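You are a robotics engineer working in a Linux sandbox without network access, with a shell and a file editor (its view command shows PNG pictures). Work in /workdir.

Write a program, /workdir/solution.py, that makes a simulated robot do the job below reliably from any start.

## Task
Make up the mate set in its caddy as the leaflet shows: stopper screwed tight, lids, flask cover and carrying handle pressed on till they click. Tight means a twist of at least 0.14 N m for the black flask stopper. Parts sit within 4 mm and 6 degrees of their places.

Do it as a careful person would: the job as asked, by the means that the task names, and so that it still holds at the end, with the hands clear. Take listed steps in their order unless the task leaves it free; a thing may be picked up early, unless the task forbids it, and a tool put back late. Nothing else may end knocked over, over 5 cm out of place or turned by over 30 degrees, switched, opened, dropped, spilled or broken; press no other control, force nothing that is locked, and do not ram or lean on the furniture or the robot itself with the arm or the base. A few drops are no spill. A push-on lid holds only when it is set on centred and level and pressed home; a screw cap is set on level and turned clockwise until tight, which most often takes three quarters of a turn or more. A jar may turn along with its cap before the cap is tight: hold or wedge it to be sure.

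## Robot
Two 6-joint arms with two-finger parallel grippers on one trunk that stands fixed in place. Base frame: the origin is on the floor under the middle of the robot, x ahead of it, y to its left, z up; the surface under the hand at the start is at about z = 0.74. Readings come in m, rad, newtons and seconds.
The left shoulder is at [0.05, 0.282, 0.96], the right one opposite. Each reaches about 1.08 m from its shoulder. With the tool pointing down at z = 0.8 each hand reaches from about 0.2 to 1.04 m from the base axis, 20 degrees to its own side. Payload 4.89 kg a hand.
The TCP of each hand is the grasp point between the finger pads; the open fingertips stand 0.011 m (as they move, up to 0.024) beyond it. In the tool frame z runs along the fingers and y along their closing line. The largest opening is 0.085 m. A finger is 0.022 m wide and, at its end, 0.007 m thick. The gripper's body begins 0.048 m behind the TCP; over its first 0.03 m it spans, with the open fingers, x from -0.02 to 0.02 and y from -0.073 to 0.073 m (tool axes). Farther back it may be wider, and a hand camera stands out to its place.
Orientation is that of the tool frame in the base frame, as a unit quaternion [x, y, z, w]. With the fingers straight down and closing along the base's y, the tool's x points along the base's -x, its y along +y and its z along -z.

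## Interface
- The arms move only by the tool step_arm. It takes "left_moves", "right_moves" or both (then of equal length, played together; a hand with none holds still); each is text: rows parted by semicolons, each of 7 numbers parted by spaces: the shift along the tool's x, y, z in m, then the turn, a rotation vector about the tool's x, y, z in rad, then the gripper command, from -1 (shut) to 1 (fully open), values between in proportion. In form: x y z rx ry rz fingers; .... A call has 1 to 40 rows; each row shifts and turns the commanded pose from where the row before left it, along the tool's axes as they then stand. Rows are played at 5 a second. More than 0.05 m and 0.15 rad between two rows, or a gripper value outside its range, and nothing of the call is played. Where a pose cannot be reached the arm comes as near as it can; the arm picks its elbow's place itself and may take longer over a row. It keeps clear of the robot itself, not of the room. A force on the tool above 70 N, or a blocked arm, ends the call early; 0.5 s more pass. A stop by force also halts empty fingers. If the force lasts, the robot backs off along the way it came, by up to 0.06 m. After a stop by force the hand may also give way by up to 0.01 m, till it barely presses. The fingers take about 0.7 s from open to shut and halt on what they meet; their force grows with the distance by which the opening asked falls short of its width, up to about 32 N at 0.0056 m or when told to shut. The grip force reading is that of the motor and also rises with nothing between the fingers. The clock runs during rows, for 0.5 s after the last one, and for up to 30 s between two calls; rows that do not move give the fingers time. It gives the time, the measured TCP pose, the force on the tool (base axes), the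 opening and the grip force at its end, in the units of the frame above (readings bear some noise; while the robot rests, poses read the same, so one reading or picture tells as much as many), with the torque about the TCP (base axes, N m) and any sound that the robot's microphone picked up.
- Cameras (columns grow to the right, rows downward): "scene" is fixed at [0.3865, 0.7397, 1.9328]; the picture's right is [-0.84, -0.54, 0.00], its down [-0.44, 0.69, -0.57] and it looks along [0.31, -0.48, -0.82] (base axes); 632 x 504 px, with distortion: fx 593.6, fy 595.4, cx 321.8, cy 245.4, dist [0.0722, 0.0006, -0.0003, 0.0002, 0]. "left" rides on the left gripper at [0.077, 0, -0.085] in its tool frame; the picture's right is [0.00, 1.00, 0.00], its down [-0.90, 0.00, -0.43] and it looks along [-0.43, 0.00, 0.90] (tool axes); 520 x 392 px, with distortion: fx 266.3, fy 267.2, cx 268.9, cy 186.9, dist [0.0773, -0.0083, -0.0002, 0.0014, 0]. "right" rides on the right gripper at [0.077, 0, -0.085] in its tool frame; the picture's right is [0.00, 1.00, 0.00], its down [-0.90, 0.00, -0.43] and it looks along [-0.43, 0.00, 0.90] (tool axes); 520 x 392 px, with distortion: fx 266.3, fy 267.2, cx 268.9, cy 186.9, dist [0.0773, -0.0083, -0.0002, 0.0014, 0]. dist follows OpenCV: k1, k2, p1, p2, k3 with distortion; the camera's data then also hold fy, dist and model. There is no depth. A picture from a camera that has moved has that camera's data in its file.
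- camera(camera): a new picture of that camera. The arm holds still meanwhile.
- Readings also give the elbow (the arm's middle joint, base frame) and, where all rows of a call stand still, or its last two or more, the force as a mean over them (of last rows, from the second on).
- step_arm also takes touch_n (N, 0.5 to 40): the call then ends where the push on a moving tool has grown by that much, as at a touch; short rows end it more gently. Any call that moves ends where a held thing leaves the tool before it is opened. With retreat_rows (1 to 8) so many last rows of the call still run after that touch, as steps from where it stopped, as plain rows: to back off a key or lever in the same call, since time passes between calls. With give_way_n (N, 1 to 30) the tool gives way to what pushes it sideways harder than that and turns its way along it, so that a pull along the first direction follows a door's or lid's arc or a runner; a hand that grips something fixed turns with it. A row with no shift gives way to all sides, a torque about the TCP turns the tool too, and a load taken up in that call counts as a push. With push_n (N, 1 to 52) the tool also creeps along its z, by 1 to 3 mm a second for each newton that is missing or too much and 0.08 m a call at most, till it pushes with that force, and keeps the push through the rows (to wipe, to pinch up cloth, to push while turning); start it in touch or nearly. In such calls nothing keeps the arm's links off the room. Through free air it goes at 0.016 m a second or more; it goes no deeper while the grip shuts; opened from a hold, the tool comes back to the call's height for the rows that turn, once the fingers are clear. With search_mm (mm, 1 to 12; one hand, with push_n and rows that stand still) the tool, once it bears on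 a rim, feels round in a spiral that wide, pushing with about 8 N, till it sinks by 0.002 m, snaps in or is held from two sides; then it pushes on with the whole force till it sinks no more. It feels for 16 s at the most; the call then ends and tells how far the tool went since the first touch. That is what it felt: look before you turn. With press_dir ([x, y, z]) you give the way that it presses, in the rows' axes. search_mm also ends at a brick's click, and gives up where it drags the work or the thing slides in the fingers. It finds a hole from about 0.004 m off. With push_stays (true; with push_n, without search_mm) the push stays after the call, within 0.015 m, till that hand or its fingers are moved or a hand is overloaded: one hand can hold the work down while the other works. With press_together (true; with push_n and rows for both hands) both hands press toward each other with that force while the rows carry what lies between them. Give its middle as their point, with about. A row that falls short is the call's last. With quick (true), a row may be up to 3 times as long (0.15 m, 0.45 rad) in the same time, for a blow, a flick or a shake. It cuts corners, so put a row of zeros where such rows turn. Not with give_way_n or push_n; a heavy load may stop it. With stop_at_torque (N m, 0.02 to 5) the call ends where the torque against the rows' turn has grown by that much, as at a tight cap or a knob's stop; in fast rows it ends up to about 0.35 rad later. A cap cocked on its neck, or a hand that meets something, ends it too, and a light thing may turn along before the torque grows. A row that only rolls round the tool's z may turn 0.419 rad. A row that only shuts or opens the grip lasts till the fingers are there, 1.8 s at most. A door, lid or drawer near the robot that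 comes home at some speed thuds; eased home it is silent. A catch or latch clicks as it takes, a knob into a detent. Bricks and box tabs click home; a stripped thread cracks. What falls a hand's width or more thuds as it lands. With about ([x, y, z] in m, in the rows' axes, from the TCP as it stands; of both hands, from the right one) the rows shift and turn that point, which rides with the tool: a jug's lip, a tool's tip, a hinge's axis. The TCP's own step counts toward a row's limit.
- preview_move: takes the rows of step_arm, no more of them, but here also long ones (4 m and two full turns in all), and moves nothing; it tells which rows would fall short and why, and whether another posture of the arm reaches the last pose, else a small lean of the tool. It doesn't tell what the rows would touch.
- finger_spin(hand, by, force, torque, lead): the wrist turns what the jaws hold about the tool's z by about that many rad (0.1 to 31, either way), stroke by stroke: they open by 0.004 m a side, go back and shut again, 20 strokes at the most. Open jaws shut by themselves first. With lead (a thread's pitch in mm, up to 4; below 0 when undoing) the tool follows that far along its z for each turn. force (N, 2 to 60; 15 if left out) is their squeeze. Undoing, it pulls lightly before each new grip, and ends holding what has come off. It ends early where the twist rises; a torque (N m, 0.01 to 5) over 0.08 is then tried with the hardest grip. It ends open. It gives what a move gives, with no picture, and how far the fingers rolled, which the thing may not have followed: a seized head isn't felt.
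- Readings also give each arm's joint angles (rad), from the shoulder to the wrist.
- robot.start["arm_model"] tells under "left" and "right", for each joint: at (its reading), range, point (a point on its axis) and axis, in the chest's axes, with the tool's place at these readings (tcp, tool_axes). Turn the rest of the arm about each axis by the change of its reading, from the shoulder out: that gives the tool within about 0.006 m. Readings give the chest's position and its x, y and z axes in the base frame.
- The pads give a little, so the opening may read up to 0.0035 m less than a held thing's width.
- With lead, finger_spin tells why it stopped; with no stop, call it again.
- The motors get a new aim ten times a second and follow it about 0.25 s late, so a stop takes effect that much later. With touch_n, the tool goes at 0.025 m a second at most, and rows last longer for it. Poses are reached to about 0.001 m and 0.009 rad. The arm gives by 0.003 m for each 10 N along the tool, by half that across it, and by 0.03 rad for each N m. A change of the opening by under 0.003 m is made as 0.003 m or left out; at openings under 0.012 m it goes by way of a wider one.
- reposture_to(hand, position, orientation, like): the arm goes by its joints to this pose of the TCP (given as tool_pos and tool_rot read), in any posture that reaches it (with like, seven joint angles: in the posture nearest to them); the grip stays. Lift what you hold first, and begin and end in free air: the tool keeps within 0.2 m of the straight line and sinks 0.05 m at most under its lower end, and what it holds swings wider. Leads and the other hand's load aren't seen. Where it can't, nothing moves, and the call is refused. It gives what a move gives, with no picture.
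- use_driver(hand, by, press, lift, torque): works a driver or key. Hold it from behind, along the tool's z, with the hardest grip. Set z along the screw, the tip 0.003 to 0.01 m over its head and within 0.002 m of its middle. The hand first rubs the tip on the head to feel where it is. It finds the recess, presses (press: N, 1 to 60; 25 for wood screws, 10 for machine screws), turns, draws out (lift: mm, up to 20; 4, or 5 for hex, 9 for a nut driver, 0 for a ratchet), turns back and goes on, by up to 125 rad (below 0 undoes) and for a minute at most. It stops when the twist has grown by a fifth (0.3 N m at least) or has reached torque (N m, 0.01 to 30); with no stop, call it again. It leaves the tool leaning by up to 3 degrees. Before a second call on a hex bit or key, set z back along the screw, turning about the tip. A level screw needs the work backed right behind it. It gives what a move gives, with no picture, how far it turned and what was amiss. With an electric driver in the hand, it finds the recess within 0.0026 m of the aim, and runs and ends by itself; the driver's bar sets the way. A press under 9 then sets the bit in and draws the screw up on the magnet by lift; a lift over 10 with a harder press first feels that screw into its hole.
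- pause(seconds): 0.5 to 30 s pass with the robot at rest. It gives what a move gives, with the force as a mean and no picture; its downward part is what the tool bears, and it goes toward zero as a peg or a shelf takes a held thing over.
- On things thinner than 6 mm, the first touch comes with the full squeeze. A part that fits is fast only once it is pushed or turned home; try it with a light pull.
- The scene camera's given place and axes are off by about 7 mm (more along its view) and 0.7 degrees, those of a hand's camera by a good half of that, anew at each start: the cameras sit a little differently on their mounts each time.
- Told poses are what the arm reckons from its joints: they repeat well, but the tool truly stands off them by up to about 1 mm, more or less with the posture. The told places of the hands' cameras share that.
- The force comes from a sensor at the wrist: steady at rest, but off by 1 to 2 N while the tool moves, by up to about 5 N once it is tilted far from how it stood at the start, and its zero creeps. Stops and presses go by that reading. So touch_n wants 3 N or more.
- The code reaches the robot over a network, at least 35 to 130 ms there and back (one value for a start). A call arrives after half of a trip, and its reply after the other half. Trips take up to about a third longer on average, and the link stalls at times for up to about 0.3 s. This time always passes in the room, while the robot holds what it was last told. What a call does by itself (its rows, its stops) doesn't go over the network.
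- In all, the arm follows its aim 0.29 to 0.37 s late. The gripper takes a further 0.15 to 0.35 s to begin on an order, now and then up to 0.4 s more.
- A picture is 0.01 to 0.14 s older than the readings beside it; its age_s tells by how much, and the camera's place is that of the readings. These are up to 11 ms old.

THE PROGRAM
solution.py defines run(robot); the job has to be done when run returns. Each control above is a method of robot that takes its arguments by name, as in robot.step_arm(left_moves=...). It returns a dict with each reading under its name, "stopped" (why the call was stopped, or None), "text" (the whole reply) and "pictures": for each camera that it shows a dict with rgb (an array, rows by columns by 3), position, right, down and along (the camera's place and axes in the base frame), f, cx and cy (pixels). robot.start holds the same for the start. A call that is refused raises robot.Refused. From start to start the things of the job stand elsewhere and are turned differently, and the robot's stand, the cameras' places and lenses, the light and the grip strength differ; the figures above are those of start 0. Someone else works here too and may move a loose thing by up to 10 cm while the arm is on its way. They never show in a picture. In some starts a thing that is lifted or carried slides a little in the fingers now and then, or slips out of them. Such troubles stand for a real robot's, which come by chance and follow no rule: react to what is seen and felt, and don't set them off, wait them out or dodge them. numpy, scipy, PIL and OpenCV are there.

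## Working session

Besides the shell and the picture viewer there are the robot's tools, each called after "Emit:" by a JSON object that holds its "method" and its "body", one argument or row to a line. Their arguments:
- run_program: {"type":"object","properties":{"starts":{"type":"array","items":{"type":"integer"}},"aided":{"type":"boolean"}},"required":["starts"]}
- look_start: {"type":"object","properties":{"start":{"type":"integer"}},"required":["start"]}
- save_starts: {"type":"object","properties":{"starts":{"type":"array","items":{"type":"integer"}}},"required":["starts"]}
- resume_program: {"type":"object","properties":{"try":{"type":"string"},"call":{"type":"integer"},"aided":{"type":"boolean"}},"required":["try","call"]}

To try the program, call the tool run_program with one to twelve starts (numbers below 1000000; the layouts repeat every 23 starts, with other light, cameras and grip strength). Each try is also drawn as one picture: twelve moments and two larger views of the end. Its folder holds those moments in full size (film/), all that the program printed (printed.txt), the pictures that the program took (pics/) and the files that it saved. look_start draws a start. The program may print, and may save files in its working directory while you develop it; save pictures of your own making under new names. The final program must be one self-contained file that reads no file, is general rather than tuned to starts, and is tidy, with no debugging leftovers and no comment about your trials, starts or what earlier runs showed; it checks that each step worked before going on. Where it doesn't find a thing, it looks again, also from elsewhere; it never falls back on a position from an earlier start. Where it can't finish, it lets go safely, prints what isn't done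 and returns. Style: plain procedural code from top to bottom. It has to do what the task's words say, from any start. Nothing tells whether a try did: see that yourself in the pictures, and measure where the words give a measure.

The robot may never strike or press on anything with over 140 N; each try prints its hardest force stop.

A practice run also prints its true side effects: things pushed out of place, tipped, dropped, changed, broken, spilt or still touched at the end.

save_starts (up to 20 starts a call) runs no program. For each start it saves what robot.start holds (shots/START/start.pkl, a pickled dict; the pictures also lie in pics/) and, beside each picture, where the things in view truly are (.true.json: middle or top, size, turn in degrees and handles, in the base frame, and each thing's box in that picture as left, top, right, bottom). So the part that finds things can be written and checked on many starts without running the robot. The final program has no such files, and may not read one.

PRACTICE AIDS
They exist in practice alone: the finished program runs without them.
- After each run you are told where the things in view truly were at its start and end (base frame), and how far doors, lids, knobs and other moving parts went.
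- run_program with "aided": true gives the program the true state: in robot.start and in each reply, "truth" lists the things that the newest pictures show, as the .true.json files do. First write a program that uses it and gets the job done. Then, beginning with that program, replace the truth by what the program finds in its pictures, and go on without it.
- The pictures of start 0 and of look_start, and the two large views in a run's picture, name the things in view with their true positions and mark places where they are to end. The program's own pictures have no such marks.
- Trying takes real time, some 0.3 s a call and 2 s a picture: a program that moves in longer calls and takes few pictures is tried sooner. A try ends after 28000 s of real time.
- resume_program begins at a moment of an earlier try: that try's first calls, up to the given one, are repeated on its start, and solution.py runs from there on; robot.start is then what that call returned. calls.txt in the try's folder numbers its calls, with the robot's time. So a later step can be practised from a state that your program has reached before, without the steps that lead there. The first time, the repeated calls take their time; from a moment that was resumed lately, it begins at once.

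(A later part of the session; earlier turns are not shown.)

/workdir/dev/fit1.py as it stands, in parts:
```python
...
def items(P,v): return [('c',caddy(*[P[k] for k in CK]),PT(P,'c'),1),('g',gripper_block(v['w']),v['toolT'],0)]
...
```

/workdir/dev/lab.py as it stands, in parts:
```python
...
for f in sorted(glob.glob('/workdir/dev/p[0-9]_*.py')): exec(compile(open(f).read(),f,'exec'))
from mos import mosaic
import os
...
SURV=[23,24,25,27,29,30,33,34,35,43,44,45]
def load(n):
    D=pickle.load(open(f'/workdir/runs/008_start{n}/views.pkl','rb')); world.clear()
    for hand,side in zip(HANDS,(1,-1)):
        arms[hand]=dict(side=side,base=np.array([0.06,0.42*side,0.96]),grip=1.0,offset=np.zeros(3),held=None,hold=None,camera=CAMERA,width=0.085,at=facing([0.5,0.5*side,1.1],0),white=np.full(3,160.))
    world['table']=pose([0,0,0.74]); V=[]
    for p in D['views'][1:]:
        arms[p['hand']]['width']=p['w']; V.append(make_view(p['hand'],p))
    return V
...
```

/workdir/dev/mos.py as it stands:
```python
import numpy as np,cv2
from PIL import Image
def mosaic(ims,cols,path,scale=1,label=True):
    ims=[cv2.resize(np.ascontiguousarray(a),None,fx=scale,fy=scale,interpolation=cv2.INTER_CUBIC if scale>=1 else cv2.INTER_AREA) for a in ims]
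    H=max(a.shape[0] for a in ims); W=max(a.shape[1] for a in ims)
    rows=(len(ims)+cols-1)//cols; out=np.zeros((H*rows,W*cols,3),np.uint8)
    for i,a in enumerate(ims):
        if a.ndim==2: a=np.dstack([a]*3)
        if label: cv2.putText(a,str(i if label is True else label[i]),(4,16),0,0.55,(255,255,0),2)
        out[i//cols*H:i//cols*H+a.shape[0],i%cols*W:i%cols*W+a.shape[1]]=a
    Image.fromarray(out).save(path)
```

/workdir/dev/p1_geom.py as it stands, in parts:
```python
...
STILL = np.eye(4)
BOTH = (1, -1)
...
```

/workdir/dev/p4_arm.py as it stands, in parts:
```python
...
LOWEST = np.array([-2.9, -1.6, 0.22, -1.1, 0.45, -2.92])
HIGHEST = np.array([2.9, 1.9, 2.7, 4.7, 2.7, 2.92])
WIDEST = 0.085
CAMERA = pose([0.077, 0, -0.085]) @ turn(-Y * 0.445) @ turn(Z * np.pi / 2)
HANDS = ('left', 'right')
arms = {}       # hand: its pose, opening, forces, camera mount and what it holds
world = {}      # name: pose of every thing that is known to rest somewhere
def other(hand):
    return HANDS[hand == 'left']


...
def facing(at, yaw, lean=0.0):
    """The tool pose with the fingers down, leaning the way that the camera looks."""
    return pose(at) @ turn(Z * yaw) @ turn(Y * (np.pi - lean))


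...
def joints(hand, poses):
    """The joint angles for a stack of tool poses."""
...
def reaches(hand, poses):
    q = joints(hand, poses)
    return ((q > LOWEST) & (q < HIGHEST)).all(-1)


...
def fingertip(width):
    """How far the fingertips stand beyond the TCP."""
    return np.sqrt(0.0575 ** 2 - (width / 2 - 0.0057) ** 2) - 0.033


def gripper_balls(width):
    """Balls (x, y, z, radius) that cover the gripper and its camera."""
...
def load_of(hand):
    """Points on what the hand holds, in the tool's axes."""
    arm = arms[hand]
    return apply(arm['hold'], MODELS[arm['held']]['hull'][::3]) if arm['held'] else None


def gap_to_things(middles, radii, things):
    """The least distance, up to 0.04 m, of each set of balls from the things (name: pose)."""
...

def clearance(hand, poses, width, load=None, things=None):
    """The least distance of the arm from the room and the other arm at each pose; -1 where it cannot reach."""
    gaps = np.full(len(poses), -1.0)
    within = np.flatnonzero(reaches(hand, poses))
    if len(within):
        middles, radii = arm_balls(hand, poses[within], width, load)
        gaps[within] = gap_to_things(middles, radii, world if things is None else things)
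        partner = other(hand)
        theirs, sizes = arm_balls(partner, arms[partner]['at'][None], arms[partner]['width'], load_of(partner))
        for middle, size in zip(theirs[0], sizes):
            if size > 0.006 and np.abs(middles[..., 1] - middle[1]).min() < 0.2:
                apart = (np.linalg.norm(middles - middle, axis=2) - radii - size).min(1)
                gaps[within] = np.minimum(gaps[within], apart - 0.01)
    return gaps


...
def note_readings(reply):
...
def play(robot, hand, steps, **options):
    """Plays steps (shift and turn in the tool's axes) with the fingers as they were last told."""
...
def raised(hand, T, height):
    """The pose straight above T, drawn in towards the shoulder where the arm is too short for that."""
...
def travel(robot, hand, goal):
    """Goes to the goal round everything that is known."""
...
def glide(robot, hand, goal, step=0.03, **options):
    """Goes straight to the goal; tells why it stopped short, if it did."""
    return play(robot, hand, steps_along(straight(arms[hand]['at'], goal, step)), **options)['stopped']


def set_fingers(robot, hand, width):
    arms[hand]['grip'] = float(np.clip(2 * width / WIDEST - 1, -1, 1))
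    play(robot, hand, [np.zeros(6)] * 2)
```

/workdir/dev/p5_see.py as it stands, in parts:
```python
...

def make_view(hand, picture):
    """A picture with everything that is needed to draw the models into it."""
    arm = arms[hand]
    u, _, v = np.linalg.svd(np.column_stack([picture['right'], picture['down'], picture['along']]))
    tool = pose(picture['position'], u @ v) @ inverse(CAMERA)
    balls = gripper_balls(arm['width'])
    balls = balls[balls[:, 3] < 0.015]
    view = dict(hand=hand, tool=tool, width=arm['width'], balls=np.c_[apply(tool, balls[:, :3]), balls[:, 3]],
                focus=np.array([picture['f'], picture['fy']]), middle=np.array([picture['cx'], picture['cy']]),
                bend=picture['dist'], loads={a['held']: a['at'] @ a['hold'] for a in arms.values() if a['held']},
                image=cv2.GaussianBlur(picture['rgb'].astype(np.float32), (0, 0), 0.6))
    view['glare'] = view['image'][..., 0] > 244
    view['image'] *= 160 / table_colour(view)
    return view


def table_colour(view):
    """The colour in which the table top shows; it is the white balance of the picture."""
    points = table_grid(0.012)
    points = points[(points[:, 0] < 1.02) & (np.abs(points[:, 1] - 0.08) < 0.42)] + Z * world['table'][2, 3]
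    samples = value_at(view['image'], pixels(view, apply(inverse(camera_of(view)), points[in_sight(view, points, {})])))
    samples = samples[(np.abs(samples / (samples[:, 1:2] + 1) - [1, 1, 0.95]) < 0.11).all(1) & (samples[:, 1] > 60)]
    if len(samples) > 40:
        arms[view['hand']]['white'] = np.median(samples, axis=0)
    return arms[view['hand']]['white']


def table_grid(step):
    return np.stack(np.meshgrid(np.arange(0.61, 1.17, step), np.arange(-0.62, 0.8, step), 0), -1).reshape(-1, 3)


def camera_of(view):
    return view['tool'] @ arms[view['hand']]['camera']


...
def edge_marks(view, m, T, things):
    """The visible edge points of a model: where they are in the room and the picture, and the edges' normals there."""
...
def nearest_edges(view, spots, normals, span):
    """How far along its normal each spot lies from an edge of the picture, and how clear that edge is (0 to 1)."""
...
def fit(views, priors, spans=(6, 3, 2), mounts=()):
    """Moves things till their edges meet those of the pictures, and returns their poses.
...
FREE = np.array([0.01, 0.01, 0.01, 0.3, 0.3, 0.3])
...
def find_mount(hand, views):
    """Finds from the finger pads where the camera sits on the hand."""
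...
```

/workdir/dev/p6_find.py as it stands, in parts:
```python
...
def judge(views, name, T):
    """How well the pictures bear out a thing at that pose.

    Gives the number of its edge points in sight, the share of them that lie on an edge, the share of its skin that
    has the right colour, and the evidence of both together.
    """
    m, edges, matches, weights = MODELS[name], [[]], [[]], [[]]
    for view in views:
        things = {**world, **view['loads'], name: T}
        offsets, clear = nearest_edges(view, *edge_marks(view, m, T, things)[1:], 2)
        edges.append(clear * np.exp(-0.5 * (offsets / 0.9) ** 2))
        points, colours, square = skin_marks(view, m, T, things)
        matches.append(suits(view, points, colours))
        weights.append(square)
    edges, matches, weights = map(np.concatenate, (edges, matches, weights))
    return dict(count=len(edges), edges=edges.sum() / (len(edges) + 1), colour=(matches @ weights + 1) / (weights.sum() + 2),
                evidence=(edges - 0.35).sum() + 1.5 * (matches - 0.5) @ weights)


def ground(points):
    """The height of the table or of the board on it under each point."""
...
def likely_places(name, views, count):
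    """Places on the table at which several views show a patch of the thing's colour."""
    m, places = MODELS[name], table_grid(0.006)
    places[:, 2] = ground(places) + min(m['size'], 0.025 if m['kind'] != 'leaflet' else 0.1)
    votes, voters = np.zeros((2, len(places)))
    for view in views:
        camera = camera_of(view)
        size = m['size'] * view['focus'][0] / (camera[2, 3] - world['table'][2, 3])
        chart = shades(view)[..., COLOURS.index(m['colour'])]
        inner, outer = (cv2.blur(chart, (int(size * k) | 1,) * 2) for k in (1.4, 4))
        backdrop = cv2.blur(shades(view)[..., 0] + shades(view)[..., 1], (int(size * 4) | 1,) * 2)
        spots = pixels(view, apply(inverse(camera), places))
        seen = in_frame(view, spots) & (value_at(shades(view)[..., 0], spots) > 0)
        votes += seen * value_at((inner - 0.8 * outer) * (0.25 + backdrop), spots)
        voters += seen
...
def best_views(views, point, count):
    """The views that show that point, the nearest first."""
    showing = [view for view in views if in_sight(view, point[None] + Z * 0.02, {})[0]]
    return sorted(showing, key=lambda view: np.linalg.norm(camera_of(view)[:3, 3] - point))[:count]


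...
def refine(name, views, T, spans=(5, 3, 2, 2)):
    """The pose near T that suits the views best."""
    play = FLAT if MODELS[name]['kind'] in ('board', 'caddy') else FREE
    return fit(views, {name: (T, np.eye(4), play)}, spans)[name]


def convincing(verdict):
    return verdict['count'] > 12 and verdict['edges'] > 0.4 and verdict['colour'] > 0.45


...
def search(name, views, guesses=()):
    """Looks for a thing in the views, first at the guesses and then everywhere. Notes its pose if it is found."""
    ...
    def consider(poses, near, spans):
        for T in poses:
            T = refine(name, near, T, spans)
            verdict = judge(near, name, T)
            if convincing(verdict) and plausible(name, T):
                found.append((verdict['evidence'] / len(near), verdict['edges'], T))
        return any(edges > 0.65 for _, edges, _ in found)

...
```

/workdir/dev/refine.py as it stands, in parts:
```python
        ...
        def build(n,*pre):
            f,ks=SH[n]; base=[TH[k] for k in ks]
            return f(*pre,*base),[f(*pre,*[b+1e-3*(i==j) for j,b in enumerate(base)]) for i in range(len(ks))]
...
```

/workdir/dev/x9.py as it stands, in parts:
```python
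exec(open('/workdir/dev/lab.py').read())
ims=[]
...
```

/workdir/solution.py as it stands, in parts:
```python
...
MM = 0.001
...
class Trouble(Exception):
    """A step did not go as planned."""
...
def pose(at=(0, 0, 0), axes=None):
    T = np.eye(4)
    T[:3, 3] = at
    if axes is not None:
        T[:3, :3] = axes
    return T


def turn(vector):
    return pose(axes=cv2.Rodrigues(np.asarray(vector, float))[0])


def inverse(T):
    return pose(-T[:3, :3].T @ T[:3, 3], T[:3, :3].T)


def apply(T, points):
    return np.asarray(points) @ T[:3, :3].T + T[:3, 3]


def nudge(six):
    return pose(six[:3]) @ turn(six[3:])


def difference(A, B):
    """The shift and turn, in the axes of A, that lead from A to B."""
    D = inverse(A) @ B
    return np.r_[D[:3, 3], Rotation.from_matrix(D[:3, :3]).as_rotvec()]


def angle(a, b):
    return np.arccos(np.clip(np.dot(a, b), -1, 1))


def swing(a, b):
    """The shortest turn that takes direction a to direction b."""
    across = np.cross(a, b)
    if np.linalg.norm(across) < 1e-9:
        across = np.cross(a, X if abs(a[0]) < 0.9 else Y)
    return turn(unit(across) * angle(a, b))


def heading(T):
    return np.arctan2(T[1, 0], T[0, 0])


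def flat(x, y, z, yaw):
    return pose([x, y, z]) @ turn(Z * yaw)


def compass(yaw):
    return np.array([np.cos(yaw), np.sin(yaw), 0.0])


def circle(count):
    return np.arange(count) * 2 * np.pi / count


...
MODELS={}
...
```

View /workdir/v/a.png

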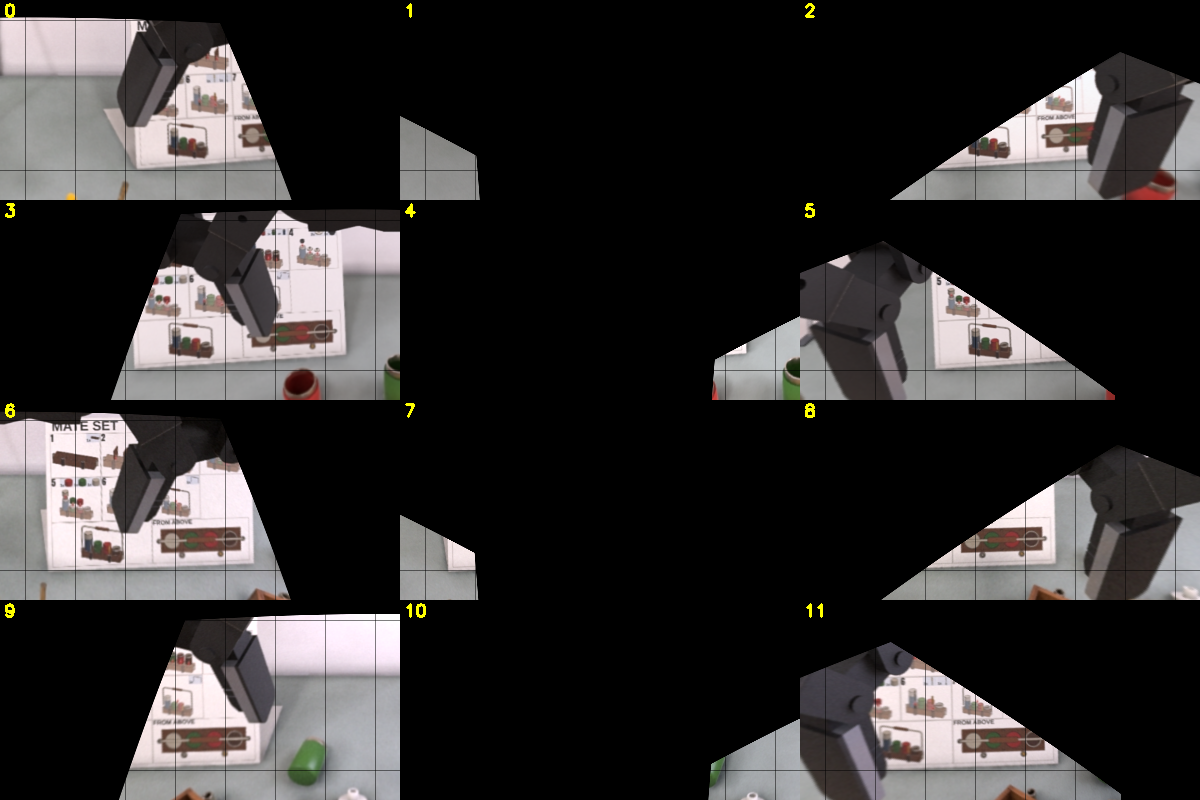

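```bash
cd /workdir/dev; python - <<'E'
import re
s=open('p5_see.py').read()
a=s.index('def make_view'); b=s.index('def table_colour')
s=s[:a]+'''def make_view(hand, picture):
    """A picture with everything that is needed to draw the models into it."""
    u, _, v = np.linalg.svd(np.column_stack([picture['right'], picture['down'], picture['along']]))
    view = dict(hand=hand, focus=np.array([picture['f'], picture['fy']]), middle=np.array([picture['cx'], picture['cy']]),
                bend=picture['dist'], image=cv2.GaussianBlur(picture['rgb'].astype(np.float32), (0, 0), 0.6))
    view = taken_from(view, pose(picture['position'], u @ v) @ inverse(CAMERA))
    view['glare'] = view['image'][..., 0] > 244
    view['image'] *= 160 / table_colour(view)
    return view


def taken_from(view, tool):
    """The view with its hand, fingers and load at that tool pose."""
    arm = arms[view['hand']]
    balls = gripper_balls(arm['width'])
    balls = balls[balls[:, 3] < 0.015]
    return dict(view, tool=tool, width=arm['width'], balls=np.c_[apply(tool, balls[:, :3]), balls[:, 3]],
                loads={a['held']: (tool if a is arm else a['at']) @ a['hold'] for a in arms.values() if a['held']})


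'''+s[b:]
open('p5_see.py','w').write(s)

s=open('p6_find.py').read()
s=s.replace('''    m, places = MODELS[name], table_grid(0.006)
    places[:, 2] = ground(places) + min(m['size'], 0.025 if m['kind'] != 'leaflet' else 0.1)
''','''    m, places = MODELS[name], table_grid(0.006)
    if m['kind'] == 'leaflet':
        return [np.array([1.16, y, ground(places[:1])[0] + 0.1]) for y in np.arange(-0.3, 0.45, 0.1)]
    places[:, 2] = ground(places) + min(m['size'], 0.025)
''')
s=s.replace("in ('board', 'caddy') else FREE","in ('board', 'caddy', 'leaflet') else FREE")
s=s.replace('''    m, edges, matches, weights = MODELS[name], [[]], [[]], [[]]
    for view in views:
        things = {**world, **view['loads'], name: T}
        offsets, clear = nearest_edges(view, *edge_marks(view, m, T, things)[1:], 2)
        edges.append(clear * np.exp(-0.5 * (offsets / 0.9) ** 2))
''','''    m, edges, matches, weights, ways = MODELS[name], [[]], [[]], [[]], [np.zeros((0, 2))]
    for view in views:
        things = {**world, **view['loads'], name: T}
        points, spots, normals = edge_marks(view, m, T, things)
        camera = camera_of(view)
        blur = np.clip(0.25 / np.linalg.norm(apply(T, m['centre']) - camera[:3, 3]), 0.9, 1.6)
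        offsets, clear = nearest_edges(view, spots, normals, 2 if blur < 1.2 else 3)
        edges.append(clear * np.exp(-0.5 * (offsets / blur) ** 2))
        ways.append(normals @ camera[:2, :2].T)
''')
s=s.replace('''    edges, matches, weights = map(np.concatenate, (edges, matches, weights))
    return dict(count=len(edges), edges=edges.sum() / (len(edges) + 1), colour=(matches @ weights + 1) / (weights.sum() + 2),
''','''    edges, matches, weights, ways = map(np.concatenate, (edges, matches, weights, ways))
    facing_each = (ways @ np.array([compass(a)[:2] for a in circle(12) / 2]).T) ** 4
    return dict(count=len(edges), edges=edges.sum() / (len(edges) + 1), colour=(matches @ weights + 1) / (weights.sum() + 2),
                weakest=((edges @ facing_each + 0.5) / (facing_each.sum(0) + 1)).min(),
''')
s=s.replace("return any(edges > 0.65 for _, edges, _ in found)","return any(weakest > 0.6 for _, weakest, _ in found)").replace("verdict['evidence'] / len(near), verdict['edges'], T","verdict['evidence'] / len(near), verdict['weakest'], T")
open('p6_find.py','w').write(s)

s=open('p4_arm.py').read()
s=s.replace('''def clearance(hand, poses, width, load=None, things=None):
    """The least distance of the arm from the room and the other arm at each pose; -1 where it cannot reach."""''','''def clearance(hand, poses, width, load=None, things=None):
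    """The least distance of the arm from the things, or from the room and the other arm; -1 where it cannot reach."""''')
s=s.replace("            if size > 0.006 and np.abs(","            if things is None and size > 0.006 and np.abs(")
open('p4_arm.py','w').write(s)
E
cat > p7_track.py <<'E'


# ---------------------------------------------------------------- keeping track of the room

SURVEY = [(0.72, 0.33, 0, 0, 0.085), (0.84, 0.33, 0, 0.2, 0.085), (0.80, 0.42, 1.4, 0, 0.06),     # x, y, yaw, lean, opening
          (0.78, 0.30, -1.57, 0, 0.03), (0.72, 0.05, -1.3, 0.1, 0.085), (0.78, 0.20, 2.4, 0, 0.085)]
RACKS = {'divider 1': ('left board', 10, -75), 'divider 2': ('left board', 55, -75), 'divider 3': ('left board', 100, -75),
         'straw': ('left board', 110, 20), 'brush': ('left board', 110, 80), 'handle': ('right board', 0, -100)}
FIXTURES = ('left board', 'right board', 'leaflet')
LOOSE = ('caddy', 'handle', *DIVIDERS, 'straw', 'brush', 'flask', 'mate', 'green tin', 'red tin', 'green lid', 'red lid',
         'stopper', *POURERS, 'cover')
RESTING = np.array([0.006, 0.006, 0.0005, 0.02, 0.02, 0.05])
STANDING = np.array([0.006, 0.006, 0.0003, 0.002, 0.002, 0.05])
GRIPPED = np.array([0.004, 0.0002, 0.002, 0.003, 0.06, 0.003])

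packed = []     # the things that are in the caddy


def look(robot, hand):
    """Takes a picture with a hand's camera, whose place also tells the tool's pose more finely than the readings."""
    arm = arms[hand]
    view = arm['view'] = make_view(hand, robot.camera(camera=hand)['pictures'][hand])
    arm['offset'] = arm['offset'] + 0.3 * (view['tool'][:3, 3] - arm['at'][:3, 3])
    arm['at'] = view['tool']
    return view


def park(robot, hand):
    goal = facing([0.5, 0.5 * arms[hand]['side'], 1.1], 0)
    if np.linalg.norm(arms[hand]['at'][:3, 3] - goal[:3, 3]) > 0.02:
        travel(robot, hand, goal)


def survey(robot):
    """Pictures of the whole table from both hands."""
    views = []
    for hand in HANDS:
        park(robot, other(hand))
        for x, y, yaw, lean, width in SURVEY:
            arms[hand]['grip'] = 2 * width / WIDEST - 1
            travel(robot, hand, facing([x, 0.06 + y * arms[hand]['side'], 1.09], yaw * arms[hand]['side'], lean))
            views.append(look(robot, hand))
    return views


def calibrate(views):
    """Corrects the camera mounts and the poses of all things together."""
    priors = {name: (T, STILL, play_of(name, T)) for name, T in world.items() if name in LOOSE + FIXTURES[:2]}
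    world.update(fit(views, priors, (5, 3, 2, 2), HANDS))


def play_of(name, T):
    """How far a thing that rests at that pose may be off."""
    if angle(T[:3, 2], Z) < 0.001:
        return STANDING
    return RESTING


def stand_up(name):
    """Sets a thing that seems to stand about upright on level ground exactly so."""
    m, T = MODELS[name], world[name]
    under = ground(apply(T, m['hull'][m['hull'][:, 2] < 0.002]))
    if angle(T[:3, 2], Z) < 0.14 and np.ptp(under) == 0 and abs(T[2, 3] - under[0]) < 0.0025:
        T = pose(apply(T, m['centre'])) @ swing(T[:3, 2], Z) @ pose(-T[:3, :3] @ m['centre'], T[:3, :3])
        world[name] = pose(Z * (under[0] - T[2, 3])) @ T


def rack_pose(name):
    board, x, y = RACKS[name]
    return world[board] @ pose([x * MM, y * MM, 0])


def learn_room(robot):
    """The first survey: finds the cameras' mounts and everything on the table."""
    world['table'] = world['unseen'] = pose(Z * 0.74)
    for hand in HANDS:
        glide(robot, hand, raised(hand, arms[hand]['at'], 1.09))
    views = survey(robot)
    del world['unseen']
    for hand in HANDS:
        find_mount(hand, [view for view in views if view['hand'] == hand][1:4])
    for name in FIXTURES + LOOSE:
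        search(name, views, [rack_pose(name)] if name in RACKS and RACKS[name][0] in world else [])
        if name in LOOSE and name in world:
            stand_up(name)
        if name == 'right board' and name in world:
            world['beyond'] = world[name]
        if name == 'caddy':
            calibrate(views)
    calibrate(views)
    dev_report(views)  # DEV


def move_in_mind(name, T):
    """Notes a new pose of a thing, and with the caddy that of everything in it."""
    change = T @ inverse(world[name])
    for moved in [name] + (packed if name == 'caddy' else []):
        world[moved] = change @ world[moved]


def confirm(name, views):
    """Corrects a thing's pose from close views; tells whether it is still there."""
    T = fit(views, {name: (world[name], STILL, play_of(name, world[name]))}, (8, 5, 3, 2))[name]
    verdict = judge(views, name, T)
    dev_verdict('confirm', name, world[name], T, verdict)  # DEV
    if convincing(verdict):
        move_in_mind(name, T)
    return convincing(verdict)


def confirm_load(hand, view):
    """Corrects the pose of the held thing in the fingers; tells whether it is still there."""
    arm = arms[hand]
    name = arm['held']
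    T = fit([view], {name: (view['tool'] @ arm['hold'], view['tool'], GRIPPED)}, (12, 8, 5, 3, 3))[name]
    verdict = judge([view], name, T)
    dev_verdict('load', name, view['tool'] @ arm['hold'], T, verdict, view['tool'])  # DEV
    if convincing(verdict):
        arm['hold'], view['loads'][name] = inverse(view['tool']) @ T, T
    return convincing(verdict)
E
cat > p8_plan.py <<'E'


# ---------------------------------------------------------------- choosing grips

STANDOFF = 0.07     # the hand comes to a grip, and leaves it, from this far back along its fingers
LIFT = 0.06         # and lifts a thing off, and lowers it, from this high up
GRIPS = {           # width, and the heights on the axis that the pads hold, each with its distance from their tips (mm)
    'flask': (55.2, [(112, 16), (85, 12)]), 'mate': (56.4, [(68, 16), (70, 8)]),
    'green tin': (55.2, [(58, 13), (59, 6)]), 'red tin': (55.2, [(58, 13), (59, 6)]),
    'green lid': (56.8, [(22, 14), (26, 8)]), 'red lid': (56.8, [(22, 14), (26, 8)]), 'cover': (55.2, [(24, 15), (28, 8)]),
    'stopper': (40, [(22, 6), (22, 12)]), 'straw': (6.6, [(132, 14), (100, 2)]), 'brush': (11.6, [(105, 14), (95, 4)]),
    'handle': (19.8, [(204, 13), (204, 7)]), 'caddy': (9, [(36, 12)]),
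    **dict.fromkeys(DIVIDERS, (6, [(54, 14)])), **dict.fromkeys(POURERS, (17.6, [(19, 6.5), (24, 3)]))}


def grips_for(name, steepest):
    """Tool poses in a thing's axes, each with the width there and a cost, the cheapest first."""
    width, holds = GRIPS[name]
    kind, grips = MODELS[name]['kind'], []
    pitches = [pitch for pitch in np.radians(np.arange(-130, 131, 10)) if abs(pitch) <= steepest + 1e-6]
    if kind == 'caddy':
        sites = [flat(0, 0.0355 * s, 0, yaw) for s in BOTH for yaw in (0, np.pi)]
    else:
        sites = [flat(0, 0, 0, np.pi / 2 if kind == 'plate' else 0)]
    for site in sites:
        for k, (height, depth) in enumerate(holds):
            for pitch in pitches:
                G = site @ facing(Z * height * MM, 0, pitch) @ pose(Z * (depth * MM - fingertip(width * MM)))
                grips.append((G, width * MM, abs(pitch) + 0.1 * (pitch > 0) + 0.3 * k))
    return sorted(grips, key=lambda grip: grip[2])


def twins(name, T):
    """The poses in which a thing looks the same as at T."""
    count = {'round': 24, 'caddy': 1}.get(MODELS[name]['kind'], 2)
    return np.array([T @ turn(Z * a) for a in circle(count)])


def best_stance(hand, name, T, G, width):
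    """How the hand best stands at grip G of a thing at T: its merit, the room it has, its pose and its opening."""
    tools = twins(name, T) @ G
    tools = tools[reaches(hand, tools) & reaches(hand, tools @ pose(-Z * STANDOFF)) & reaches(hand, pose(Z * LIFT) @ tools)]
    others = {known: U for known, U in world.items() if known != name and not (name == 'caddy' and known in packed)}
    best = (-1, -1, None, None)
    if len(tools):
        shut = np.minimum(clearance(hand, tools, width, None, others), clearance(hand, pose(Z * LIFT / 2) @ tools, width, None, others))
        tools, shut = tools[shut > 0], shut[shut > 0]
    if not len(tools):
        return best
    q = joints(hand, tools)
    ease = np.minimum(np.minimum(q - LOWEST, HIGHEST - q).min(1), 0.5) - 0.05 * np.abs(q[:, 5])
    for spare in (0.024, 0.014, 0.007):
        opening = min(width + spare, WIDEST)
        way = np.concatenate([tools @ pose(-Z * STANDOFF * k) for k in (0, 0.25, 0.55, 1)])
        room = clearance(hand, way, opening, None, {**others, name: T}).reshape(4, -1).min(0)
        merit = np.minimum(room, 0.01) + 0.5 * np.minimum(shut, 0.01) + 0.004 * ease
        k = merit.argmax()
        if merit[k] > best[0]:
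            best = (merit[k], min(room[k], shut[k]), tools[k], opening)
        if best[1] > 0.008:
            break
    return best


def plan_move(name, start, goal, steepest):
    """The best way to take a thing at start and leave it at goal, or None."""
    best = None
    for G, width, cost in grips_for(name, steepest):
        if best and best['merit'] > 0.012 - 0.006 * cost:
            break
        for hand in HANDS:
            take = best_stance(hand, name, start, G, width)
            leave = best_stance(hand, name, goal, G, width) if take[1] > 0.001 else take
            merit = min(take[0], leave[0]) + 0.1 * max(take[0], leave[0]) - 0.006 * cost
            if min(take[1], leave[1]) > 0.001 and (not best or merit > best['merit']):
                best = dict(merit=merit, hand=hand, name=name, width=width, take=inverse(start) @ take[2], opening=take[3],
                            leave=leave[2] @ inverse(G), grip=G, parting=leave[3], room=(take[1], leave[1]))
    return best


def caddy_places():
    """Poses for the caddy at which both hands reach all of it, with the most room round it first."""
    m, places = MODELS['caddy'], []
    others = {name: T for name, T in world.items() if name not in ['table', 'caddy'] + packed}
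    for x, y, k in np.ndindex(9, 31, 10):
        T = flat(0.69 + 0.01 * x, 0.01 * y - 0.12, world['table'][2, 3], (k // 5 - 0.5) * np.pi + (k % 5 - 2) * 0.15)
        points = apply(T, m['edges'][::5, :3])
        far = max(np.linalg.norm(apply(T, [[-0.102, 0, 0], [0.102, 0, 0]])[:, :2] - arm['base'][:2], axis=1).max() for arm in arms.values())
        if points[:, 0].min() > 0.635 and far < 0.9:
            places.append((far + 0.01 * abs(k % 5 - 2) + 0.004 * abs(difference(world['caddy'], T)[5]), T, points))
    gaps = gap_to_things(np.array([points for _, _, points in places]), np.zeros(len(places[0][2])), others)
    merits = [np.minimum(gap, 0.025) * 4 - cost for gap, (cost, _, _) in zip(gaps, places)]
    return [places[k][1] for k in np.argsort(merits)[::-1] if gaps[k] > 0.008]
E
cat > p9_job.py <<'E'


# ---------------------------------------------------------------- handling

def take(robot, plan):
    """Grips a thing as planned and lifts it."""
    hand, name = plan['hand'], plan['name']
    arm = arms[hand]
    park(robot, other(hand))
    set_fingers(robot, hand, plan['opening'])
    travel(robot, hand, world[name] @ plan['take'] @ pose(-Z * STANDOFF))
    views = [look(robot, hand)]
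    if not confirm(name, views):
        raise Trouble('the %s is not where it was' % name)
    glide(robot, hand, world[name] @ plan['take'] @ pose(-Z * (STANDOFF - 0.01)))
    if glide(robot, hand, world[name] @ plan['take'], touch_n=6):
        raise Trouble('the fingers met something at the %s' % name)
    views.append(look(robot, hand))
    confirm(name, views)
    set_fingers(robot, hand, 0)
    log('width', arm['width'] * 1000, plan['width'] * 1000)  # DEV
    if abs(arm['width'] + 0.0015 - plan['width']) > 0.004:
        raise Trouble('the fingers missed the %s' % name)
    off = difference(world.pop(name) @ plan['take'], arm['at'])
    log('grip off', off * 1000)  # DEV
    arm['held'], arm['hold'] = name, inverse(plan['grip'] @ nudge(off * [1, 0, 1, 0, 1, 0]))
    glide(robot, hand, pose(Z * LIFT) @ arm['at'], 0.02)


def vantage(hand, hover, seat, host):
    """A tool pose near hover from which the camera sees most of the host round the seat, past the load."""
    tools = np.array([pose(compass(a) * out + Z * up) @ hover for up in (0, 0.03, 0.07) for out in (0.035, 0.06) for a in circle(8)])
    gaps, merits = clearance(hand, tools, arms[hand]['width'], load_of(hand)), []
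    for T, gap in zip(tools, gaps):
        view = taken_from(arms[hand]['view'], T)
        points = edge_marks(view, MODELS[host], world[host], {**world, **view['loads']})[0]
        near = np.exp(-0.5 * (np.linalg.norm(points - seat[:3, 3], axis=1) / 0.06) ** 2)
        merits.append((near / np.linalg.norm(points - camera_of(view)[:3, 3], axis=1)).sum() * np.clip(gap / 0.012, -1, 1))
    return tools[np.argmax(merits)]


def release(robot, plan):
    """Opens the fingers and draws them back."""
    hand, name = plan['hand'], plan['name']
    arm = arms[hand]
    world[name], arm['held'] = arm['at'] @ arm['hold'], None
    set_fingers(robot, hand, plan['parting'])
    glide(robot, hand, arm['at'] @ pose(-Z * STANDOFF), 0.02)


def above(hand, seat):
    """How high the held thing stands over its seat."""
    return (arms[hand]['at'] @ arms[hand]['hold'])[2, 3] - seat[2, 3]


def press(robot, hand, force, **options):
    down = (arms[hand]['at'][:3, :3].T @ -Z).tolist()
    return play(robot, hand, [np.zeros(6)] * 8, push_n=force, press_dir=down, **options)


def bring(robot, plan, host, depth):
    """Carries the held thing over its seat in the host, looks at both and lowers it till it touches."""
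    hand, name = plan['hand'], plan['name']
    arm = arms[hand]
    local = inverse(world[host]) @ plan['leave']
    travel(robot, hand, vantage(hand, pose(Z * (depth + 0.02)) @ plan['leave'] @ inverse(arm['hold']), plan['leave'], host))
    view = look(robot, hand)
    confirm_load(hand, view)
    confirm('caddy', [view])
    if host != 'caddy':
        confirm(host, [view])
    seat = world[host] @ local
    travel(robot, hand, pose(Z * (depth + 0.02)) @ seat @ inverse(arm['hold']))
    glide(robot, hand, pose(Z * (depth + 0.006)) @ seat @ inverse(arm['hold']))
    view = look(robot, hand)
    confirm_load(hand, view)
    log('aim', difference(seat, arm['at'] @ arm['hold']) * 1000)  # DEV
    glide(robot, hand, pose(Z * (depth + 0.003)) @ seat @ inverse(arm['hold']))
    glide(robot, hand, pose(-Z * 0.004) @ seat @ inverse(arm['hold']), 0.003, touch_n=5)
    log('touch', above(hand, seat) * 1000, difference(seat, arm['at'] @ arm['hold']) * 1000)  # DEV
    return seat


def set_down(robot, plan):
    """Sets the held thing down on the table."""
    hand = plan['hand']
    goal = plan['leave'] @ inverse(arms[hand]['hold'])
    travel(robot, hand, pose(Z * 0.03) @ goal)
    confirm_load(hand, look(robot, hand))
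    goal = plan['leave'] @ inverse(arms[hand]['hold'])
    glide(robot, hand, pose(Z * 0.015) @ goal)
    glide(robot, hand, pose(-Z * 0.004) @ goal, 0.003, touch_n=5)
    log('down', above(hand, plan['leave']) * 1000)  # DEV
    release(robot, plan)
    world[plan['name']] = plan['leave']
    confirm(plan['name'], [look(robot, hand)])


# ---------------------------------------------------------------- the job

STEPS = [   # part, what it goes on, where (mm), how deep it goes in (mm), steepest grip (degrees), push (N)
    ('divider 1', 'caddy', (-68, 0, 6), 40, 30, 15), ('divider 2', 'caddy', (0, 0, 6), 40, 30, 15),
    ('divider 3', 'caddy', (68, 0, 6), 40, 30, 15),
    ('green tin', 'caddy', (-34, 0, 6), 66, 60, 8), ('red tin', 'caddy', (34, 0, 6), 66, 60, 8),
    ('mate', 'caddy', (102, 0, 6), 66, 60, 8), ('flask', 'caddy', (-102, 0, 6), 66, 60, 8),
    ('pourer 1', 'green tin', (0, 0, 67.8), 9, 30, 25), ('pourer 2', 'red tin', (0, 0, 67.8), 9, 30, 25),
    ('stopper', 'flask', (0, 0, 128), 14, 0, 8),
    ('red lid', 'red tin', (0, 0, 64.5), 30, 20, 30), ('green lid', 'green tin', (0, 0, 64.5), 30, 20, 30),
    ('cover', 'flask', (0, 0, 128), 30, 20, 30),
    ('straw', 'caddy', (-68, -50, 6), 50, 40, 5), ('brush', 'caddy', (68, -50, 6), 50, 40, 5),
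    ('handle', 'caddy', (0, 0, 18), 28, 20, 35)]


def place_caddy(robot):
    for goal in caddy_places()[:5]:
        plan = plan_move('caddy', world['caddy'], goal, 0.4)
        if plan:
            dev_plan(plan)  # DEV
            take(robot, plan)
            return set_down(robot, plan)


def fit_part(robot, name, host, at, depth, steepest, force):
    plan = plan_move(name, world[name], world[host] @ pose(np.array(at) * MM), np.radians(steepest))
    if not plan:
        raise Trouble('no way to grip the %s' % name)
    dev_plan(plan)  # DEV
    hand = plan['hand']
    take(robot, plan)
    seat = bring(robot, plan, host, depth * MM)
    press(robot, hand, force)
    log('pressed', above(hand, seat) * 1000)  # DEV
    if above(hand, seat) > 0.005 and name != 'stopper':
        press(robot, hand, force, search_mm=4)
        log('searched', above(hand, seat) * 1000, difference(seat, arms[hand]['at'] @ arms[hand]['hold']) * 1000)  # DEV
    if name == 'stopper':
        look(robot, hand)
        note_readings(robot.finger_spin(hand=hand, by=12, force=30, torque=0.2, lead=3))
        log('spun', above(hand, seat) * 1000)  # DEV
    release(robot, plan)
    view = look(robot, hand)
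    confirm('caddy', [view])
    world[name] = world[host] @ pose(np.array(at) * MM)
    T = fit([view], {name: (world[name], STILL, FREE)}, (8, 5, 3, 2))[name]  # DEV
    dev_verdict('free', name, world[name], T, judge([view], name, T))  # DEV
    confirm(name, [view])
    packed.append(name)


def finish(robot):
    for step in STEPS:
        if step[0] not in packed:
            dev_checkpoint(step[0])  # DEV
            fit_part(robot, *step)
    for hand in HANDS:
        park(robot, hand)


def run(robot):
    for hand, side in zip(HANDS, BOTH):
        arms[hand] = dict(side=side, base=np.array(robot.start['chest position']) + [0.06, 0.42 * side, 0], grip=1.0,
                          offset=np.zeros(3), held=None, hold=None, camera=CAMERA, white=np.full(3, 160.0))
    note_readings(robot.start)
    learn_room(robot)
    dev_checkpoint('caddy')  # DEV
    place_caddy(robot)
    finish(robot)
E
cat > devtail.py <<'E'


# ================================================================ DEV
import pickle, sys, time, traceback, copy, os
np.set_printoptions(precision=1, suppress=True, linewidth=200)
DEV = dict(calls=0, file=None, t=0, pics=0, robot=None, truth=None)


def log(*a):
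    text = ' '.join('%.1f' % v if isinstance(v, float) else str(v) for v in a)
    if DEV['file']:
        DEV['file'].write(text + '\n'); DEV['file'].flush()
    else:
        print(text)


def dev_state():
    return dict(world=dict(world), packed=list(packed), arms={h: {k: v for k, v in a.items() if k != 'view'} for h, a in arms.items()},
                extra={k: copy.deepcopy(globals()[k]) for k in globals().get('DEV_EXTRA', ())}, calls=DEV['calls'])


def dev_checkpoint(label):
    log('==== %s call %d t %.0f' % (label, DEV['calls'], DEV['t']))
    if DEV['file']:
        pickle.dump(dev_state(), open('state_%d.pkl' % DEV['calls'], 'wb'))


def dev_verdict(what, name, A, B, v, axes=STILL):
    c = MODELS[name]['centre']
    d = axes[:3, :3].T @ (apply(B, c) - apply(A, c)) * 1000
    r = np.degrees(axes[:3, :3].T @ Rotation.from_matrix(B[:3, :3] @ A[:3, :3].T).as_rotvec())
    log('  %s %s' % (what, name), d, r, 'n%d e%.0f w%.0f c%.0f' % (v['count'], v['edges'] * 100, v['weakest'] * 100, v['colour'] * 100))


def dev_plan(p):
    t, l = world[p['name']] @ p['take'], p['leave'] @ p['grip']
    log('plan', p['name'], p['hand'], 'pitch %.0f lean %.0f/%.0f roll %.0f/%.0f open %.0f/%.0f room %.1f/%.1f' % (
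        np.degrees(angle(p['grip'][:3, 2], -Z)), np.degrees(angle(t[:3, 2], -Z)), np.degrees(angle(l[:3, 2], -Z)),
        np.degrees(joints(p['hand'], t)[5]), np.degrees(joints(p['hand'], l)[5]), p['opening'] * 1000, p['parting'] * 1000,
        p['room'][0] * 1000, p['room'][1] * 1000), 'to', p['leave'][:3, 3] * 1000)


def dev_report(views):
    for hand in HANDS:
        log('mount', hand, difference(CAMERA, arms[hand]['camera']) * 1000)
    for name in FIXTURES + LOOSE:
        if name not in world:
            log(name, 'MISSING'); continue
        T = world[name]; c = apply(T, MODELS[name]['centre']); v = judge(best_views(views, c, 4), name, T)
        log(' ', name, c * 1000, 'y%.0f T%.0f' % (np.degrees(heading(T)), np.degrees(angle(T[:3, 2], Z))),
            'n%d e%.0f w%.0f c%.0f' % (v['count'], v['edges'] * 100, v['weakest'] * 100, v['colour'] * 100))


class Spy:
    def __init__(self, robot):
        self.robot, self.start, self.Refused = robot, robot.start, robot.Refused
        self.tape = open('tape.pkl', 'wb')
        self.save('start', {}, robot.start)

    def save(self, name, kw, reply):
        r = dict(reply)
        r['pictures'] = {c: dict(p, rgb=cv2.imencode('.png', p['rgb'])[1]) for c, p in (reply.get('pictures') or {}).items()} if name in ('camera', 'start') else {}
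        pickle.dump((DEV['calls'], name, kw, r, dev_state() if name == 'camera' else None), self.tape); self.tape.flush()

    def __getattr__(self, name):
        def call(**kw):
            DEV['calls'] += 1
            try:
                reply = getattr(self.robot, name)(**kw)
            except self.robot.Refused as e:
                log('#%d REFUSED' % DEV['calls'], name, str(e)); raise
            self.save(name, kw, reply)
            DEV['t'] = reply.get('t', DEV['t'])
            if name == 'camera':
                log('#%d pic %s' % (DEV['calls'], kw['camera']))
                return reply
            hand = kw.get('hand') or ('left' if 'left_moves' in kw else 'right')
            opts = {k: v for k, v in kw.items() if not k.endswith('_moves') and k not in ('press_dir', 'hand')}
            extra = [l for l in reply['text'].split('\n') if l and not l.startswith(('left_', 'right_', 't:', 'chest', 'truth'))]
            if opts or extra or reply['stopped']:
                log('#%d t%.0f %s %s' % (DEV['calls'], DEV['t'], name[:4], hand[0]), opts, 'F', np.array(reply[hand + '_force']),
                    'M', np.array(reply[hand + '_moment']) * 100, 'w%.1f' % (reply[hand + '_gripper_width'] * 1000), ' | '.join(extra)[:400])
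            return reply
        return call


real_run = run


def run(robot):
    DEV['file'] = open('log.txt', 'w')
    t0 = time.process_time()
    try:
        if RESUME:
            S = pickle.load(open(RESUME, 'rb'))
            world.update(S['world']); packed.extend(S['packed']); arms.update(S['arms']); DEV['calls'] = S['calls']
            for k, v in S['extra'].items():
                globals()[k].clear(); (globals()[k].update if isinstance(v, (dict, set)) else globals()[k].extend)(v)
            ENTRY(Spy(robot))
        else:
            real_run(Spy(robot))
    except Exception:
        log(traceback.format_exc()); print(traceback.format_exc()[-500:])
    log('END t %.0f cpu %.0f' % (DEV['t'], time.process_time() - t0))
    print('t %.0f cpu %.0f packed %d' % (DEV['t'], time.process_time() - t0, len(packed)))
E
cat > build.py <<'E'
# build.py dev [resume_state [entry_file]] | final
import sys,glob,re
src=''.join(open(f).read() for f in sorted(glob.glob('/workdir/dev/p[0-9]*_*.py')))
if sys.argv[1]=='final':
    src=''.join(l for l in src.splitlines(True) if not l.rstrip().endswith('# DEV'))
else:
    src+=open('/workdir/dev/devtail.py').read()+'\nRESUME = %r\nENTRY = finish\n'%(sys.argv[2] if len(sys.argv)>2 else None)
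    if len(sys.argv)>3: src+=open(sys.argv[3]).read()
compile(src,'solution.py','exec')
open('/workdir/solution.py','w').write(src); print(len(src.splitlines()),'lines')
E
python - <<'E'
s=open('/workdir/dev/lab.py').read()
s=s.replace("from mos import mosaic","exec(open('/workdir/dev/devtail.py').read())\nfrom mos import mosaic")
s+='''
def dec(p): return dict(p,rgb=cv2.imdecode(p['rgb'],1))
def tape(run):
    f=open(glob.glob(f'/workdir/runs/{run}*/tape.pkl')[0],'rb'); out={}
    while True:
        try: e=pickle.load(f)
        except Exception: return out
        out[e[0]]=e
def restore(S):
    world.clear(); world.update(S['world']); packed[:]=S['packed']; arms.clear(); arms.update(copy.deepcopy(S['arms']))
def view_at(tp,k,after=False):
    """the view of call k, with the state just before it (or that at the next picture)"""
    _,_,kw,r,S=tp[k]; restore(S); h=kw['camera']; v=make_view(h,dec(r['pictures'][h])); arms[h]['view']=v; arms[h]['at']=v['tool']
    return v
'''
open('/workdir/dev/lab.py','w').write(s)
E
cat > x10.py <<'E'
# offline: learn_room on saved surveys + planning
exec(open('/workdir/dev/lab.py').read())
for n in [int(a) for a in sys.argv[1:]] or SURV:
    V=load(n); t0=time.time()
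    survey=lambda r:V; glide=lambda *a,**k:None
    learn_room(None); print(n,'%.0fs'%(time.time()-t0)); pickle.dump(dev_state(),open(f'/tmp/s{n}.pkl','wb'))
E
export OMP_NUM_THREADS=1 OPENBLAS_NUM_THREADS=1; python x10.py 27 > /tmp/a & python x10.py 29 >/tmp/b; wait; cat /tmp/a /tmp/b
```

```text
Traceback (most recent call last):
  File "/workdir/dev/x10.py", line 6, in <module>
    learn_room(None); print(n,'%.0fs'%(time.time()-t0)); pickle.dump(dev_state(),open(f'/tmp/s{n}.pkl','wb'))
    ~~~~~~~~~~^^^^^^
  File "/workdir/dev/p7_track.py", line 85, in learn_room
    stand_up(name)
    ~~~~~~~~^^^^^^
  File "/workdir/dev/p7_track.py", line 63, in stand_up
    if angle(T[:3, 2], Z) < 0.14 and np.ptp(under) == 0 and abs(T[2, 3] - under[0]) < 0.0025:
                                     ~~~~~~^^^^^^^
ValueError: zero-size array to reduction operation maximum which has no identity
Traceback (most recent call last):
  File "/workdir/dev/x10.py", line 6, in <module>
    learn_room(None); print(n,'%.0fs'%(time.time()-t0)); pickle.dump(dev_state(),open(f'/tmp/s{n}.pkl','wb'))
    ~~~~~~~~~~^^^^^^
  File "/workdir/dev/p7_track.py", line 85, in learn_room
    stand_up(name)
    ~~~~~~~~^^^^^^
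  File "/workdir/dev/p7_track.py", line 63, in stand_up
    if angle(T[:3, 2], Z) < 0.14 and np.ptp(under) == 0 and abs(T[2, 3] - under[0]) < 0.0025:
                                     ~~~~~~^^^^^^^
ValueError: zero-size array to reduction operation maximum which has no identity
```

```bash
cd /workdir/dev; sed -i "s/m\['hull'\]\[m\['hull'\]\[:, 2\] < 0.002\]/m['hull'][m['hull'][:, 2] < 0.006]/" p7_track.py; export OMP_NUM_THREADS=1 OPENBLAS_NUM_THREADS=1; python x10.py 27 > /tmp/a & python x10.py 29 >/tmp/b; wait; cat /tmp/a /tmp/b
cat > x11.py <<'E'
exec(open('/workdir/dev/lab.py').read())
for n in [int(a) for a in sys.argv[1:]]:
    restore(pickle.load(open(f'/tmp/s{n}.pkl','rb')))
    t0=time.time(); P=caddy_places(); print(n,len(P),'%.1fs'%(time.time()-t0))
    p=plan_move('caddy',world['caddy'],P[0],0.4); dev_plan(p); print(np.degrees(heading(P[0])))
    world['caddy']=P[0]
    for name,host,at,depth,steep,force in STEPS:
        t0=time.time(); goal=world[host]@pose(np.array(at)*MM)
        p=plan_move(name,world[name],goal,np.radians(steep)) if name in world else None
        print('%.1fs'%(time.time()-t0),end=' ')
        if p: dev_plan(p)
        else: print('NO PLAN',name)
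        world[name]=goal; packed.append(name)
E
python x11.py 27
```

```text
mount left [ 0.4 -0.9 -2.8 -0.6 -0.1  2.5]
mount right [-4.5  2.3  1.9  5.2 -0.6 -1.1]
  left board [818.  451.8 763.8] y0 T0 n915 e64 w57 c79
  right board [ 830.3 -170.5  759.3] y-0 T0 n845 e81 w77 c87
  leaflet [1140.5  223.7  859.4] y-3 T30 n0 e0 w50 c50
  caddy [824.5 123.8 768.1] y36 T1 n1926 e72 w71 c93
  handle [ 829.8 -270.   861.3] y-0 T0 n914 e66 w26 c76
  divider 1 [828.8 377.3 783.4] y0 T0 n309 e65 w63 c83
  divider 2 [873.8 377.6 783.4] y0 T0 n332 e67 w62 c92
  divider 3 [918.7 378.  783.3] y0 T0 n362 e75 w72 c95
  straw [927.8 472.9 827.6] y1 T0 n263 e71 w66 c54
  brush [927.7 533.1 809.6] y3 T0 n187 e81 w77 c82
  flask [823.9 508.3 821.3] y13 T0 n715 e78 w74 c81
  mate [743.8 373.7 790.5] y2 T0 n480 e79 w76 c78
  green tin [899.5 -78.3 789.5] y175 T0 n614 e59 w57 c77
  red tin [ 910.4 -190.2  789.4] y-6 T0 n626 e62 w60 c70
  green lid [744.6 -71.1 770.2] y1 T3 n254 e66 w62 c97
  red lid [ 740.2 -190.5  769.5] y-0 T0 n319 e66 w61 c93
  stopper [695.1 459.5 764.3] y108 T12 n236 e75 w72 c71
  pourer 1 [ 823.3 -161.6  764.2] y32 T0 n292 e79 w74 c95
  pourer 2 [ 984.5 -146.8  763.5] y-3 T1 n266 e74 w69 c87
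  cover [670.1 545.3 769. ] y-114 T23 n331 e63 w58 c75
27 19s
mount left [ 0.5  0.2  6.6  2.8 -2.3  3.4]
mount right [-0.6  4.2 -4.6 -4.3  3.6  2.9]
  left board [820.3 262.2 764.7] y-1 T0 n1005 e65 w61 c85
  right board [ 829.1 -369.4  759.2] y-0 T0 n951 e85 w80 c91
  leaflet [1186.8  -22.2  859.4] y5 T30 n79 e75 w23 c77
  caddy [ 773.8 -159.3  768.7] y9 T0 n2130 e74 w71 c88
  handle [ 829.2 -469.7  861.1] y-0 T0 n653 e75 w71 c70
  divider 1 [829.1 186.7 783.9] y-1 T0 n261 e69 w64 c87
  divider 2 [874.  185.9 784. ] y-1 T0 n267 e71 w67 c94
  divider 3 [919.  185.2 784.1] y-1 T0 n340 e77 w71 c95
  straw [930.8 279.8 828.3] y-2 T0 n272 e71 w62 c55
  brush [932.2 339.7 810.4] y-1 T0 n180 e84 w78 c83
  flask [785.6 364.5 821.9] y-12 T0 n447 e78 w78 c72
  mate [736.7 167.6 791.5] y-3 T0 n556 e74 w73 c83
  green tin [1019.1 -338.   780.5] y7 T17 n504 e60 w59 c86
  red tin [ 997.1 -174.9  778.2] y0 T0 n480 e66 w64 c77
  green lid [ 694.7 -297.9  771.1] y-7 T2 n279 e71 w67 c97
  red lid [ 694.5 -389.1  770.2] y109 T1 n310 e73 w71 c95
  stopper [915.2 434.4 754.4] y-4 T172 n307 e65 w58 c95
  pourer 1 [ 862.3 -302.5  764.1] y-37 T0 n283 e88 w85 c95
  pourer 2 [ 824.1 -389.3  764.1] y-37 T0 n313 e81 w76 c93
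  cover [673.4 340.1 770.3] y108 T23 n331 e62 w59 c75
29 17s
27 11 0.5s
plan caddy left pitch 0 lean 1/0 roll 46/105 open 33/33 room 12.0/12.0 to [690. 120. 740.]
90.0
0.0s plan divider 1 left pitch 0 lean 0/0 roll 84/20 open 30/30 room 12.0/12.0 to [690.  52. 746.]
0.0s plan divider 2 left pitch 0 lean 0/0 roll 84/14 open 30/30 room 12.0/12.0 to [690. 120. 746.]
0.0s plan divider 3 left pitch 0 lean 0/0 roll 84/9 open 30/30 room 12.0/12.0 to [690. 188. 746.]
0.1s plan green tin right pitch 10 lean 10/10 roll 137/-58 open 79/79 room 12.0/3.3 to [690.  86. 746.]
0.1s plan red tin right pitch 0 lean 0/0 roll 57/-57 open 79/79 room 9.2/5.0 to [690. 154. 746.]
0.0s plan mate left pitch 0 lean 0/0 roll -6/-84 open 80/80 room 12.1/12.0 to [690. 222. 746.]
0.0s plan flask left pitch 0 lean 0/0 roll -4/7 open 79/79 room 12.1/12.1 to [690.  18. 746.]
0.3s plan pourer 1 right pitch 0 lean 0/0 roll 7/-31 open 42/42 room 12.1/12.1 to [690.   86.  813.8]
0.1s NO PLAN pourer 2
0.1s plan stopper left pitch 0 lean 12/0 roll -46/7 open 64/64 room 9.0/2.0 to [690.  18. 874.]
0.1s plan red lid right pitch 0 lean 0/0 roll -22/-27 open 81/81 room 8.0/3.5 to [690.  154.  810.5]
0.2s plan green lid right pitch 0 lean 3/0 roll 30/-31 open 81/81 room 7.5/3.5 to [690.   86.  810.5]
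0.1s plan cover left pitch 0 lean 23/0 roll -7/7 open 79/79 room 9.3/3.5 to [690.  18. 874.]
0.0s plan straw left pitch 0 lean 0/0 roll 4/48 open 31/31 room 12.2/12.2 to [740.  52. 746.]
0.1s plan brush left pitch 0 lean 0/0 roll 2/8 open 36/36 room 12.1/11.4 to [740. 188. 746.]
0.0s plan handle right pitch 0 lean 0/0 roll 1/-59 open 44/44 room 12.1/12.1 to [690. 120. 758.]
```

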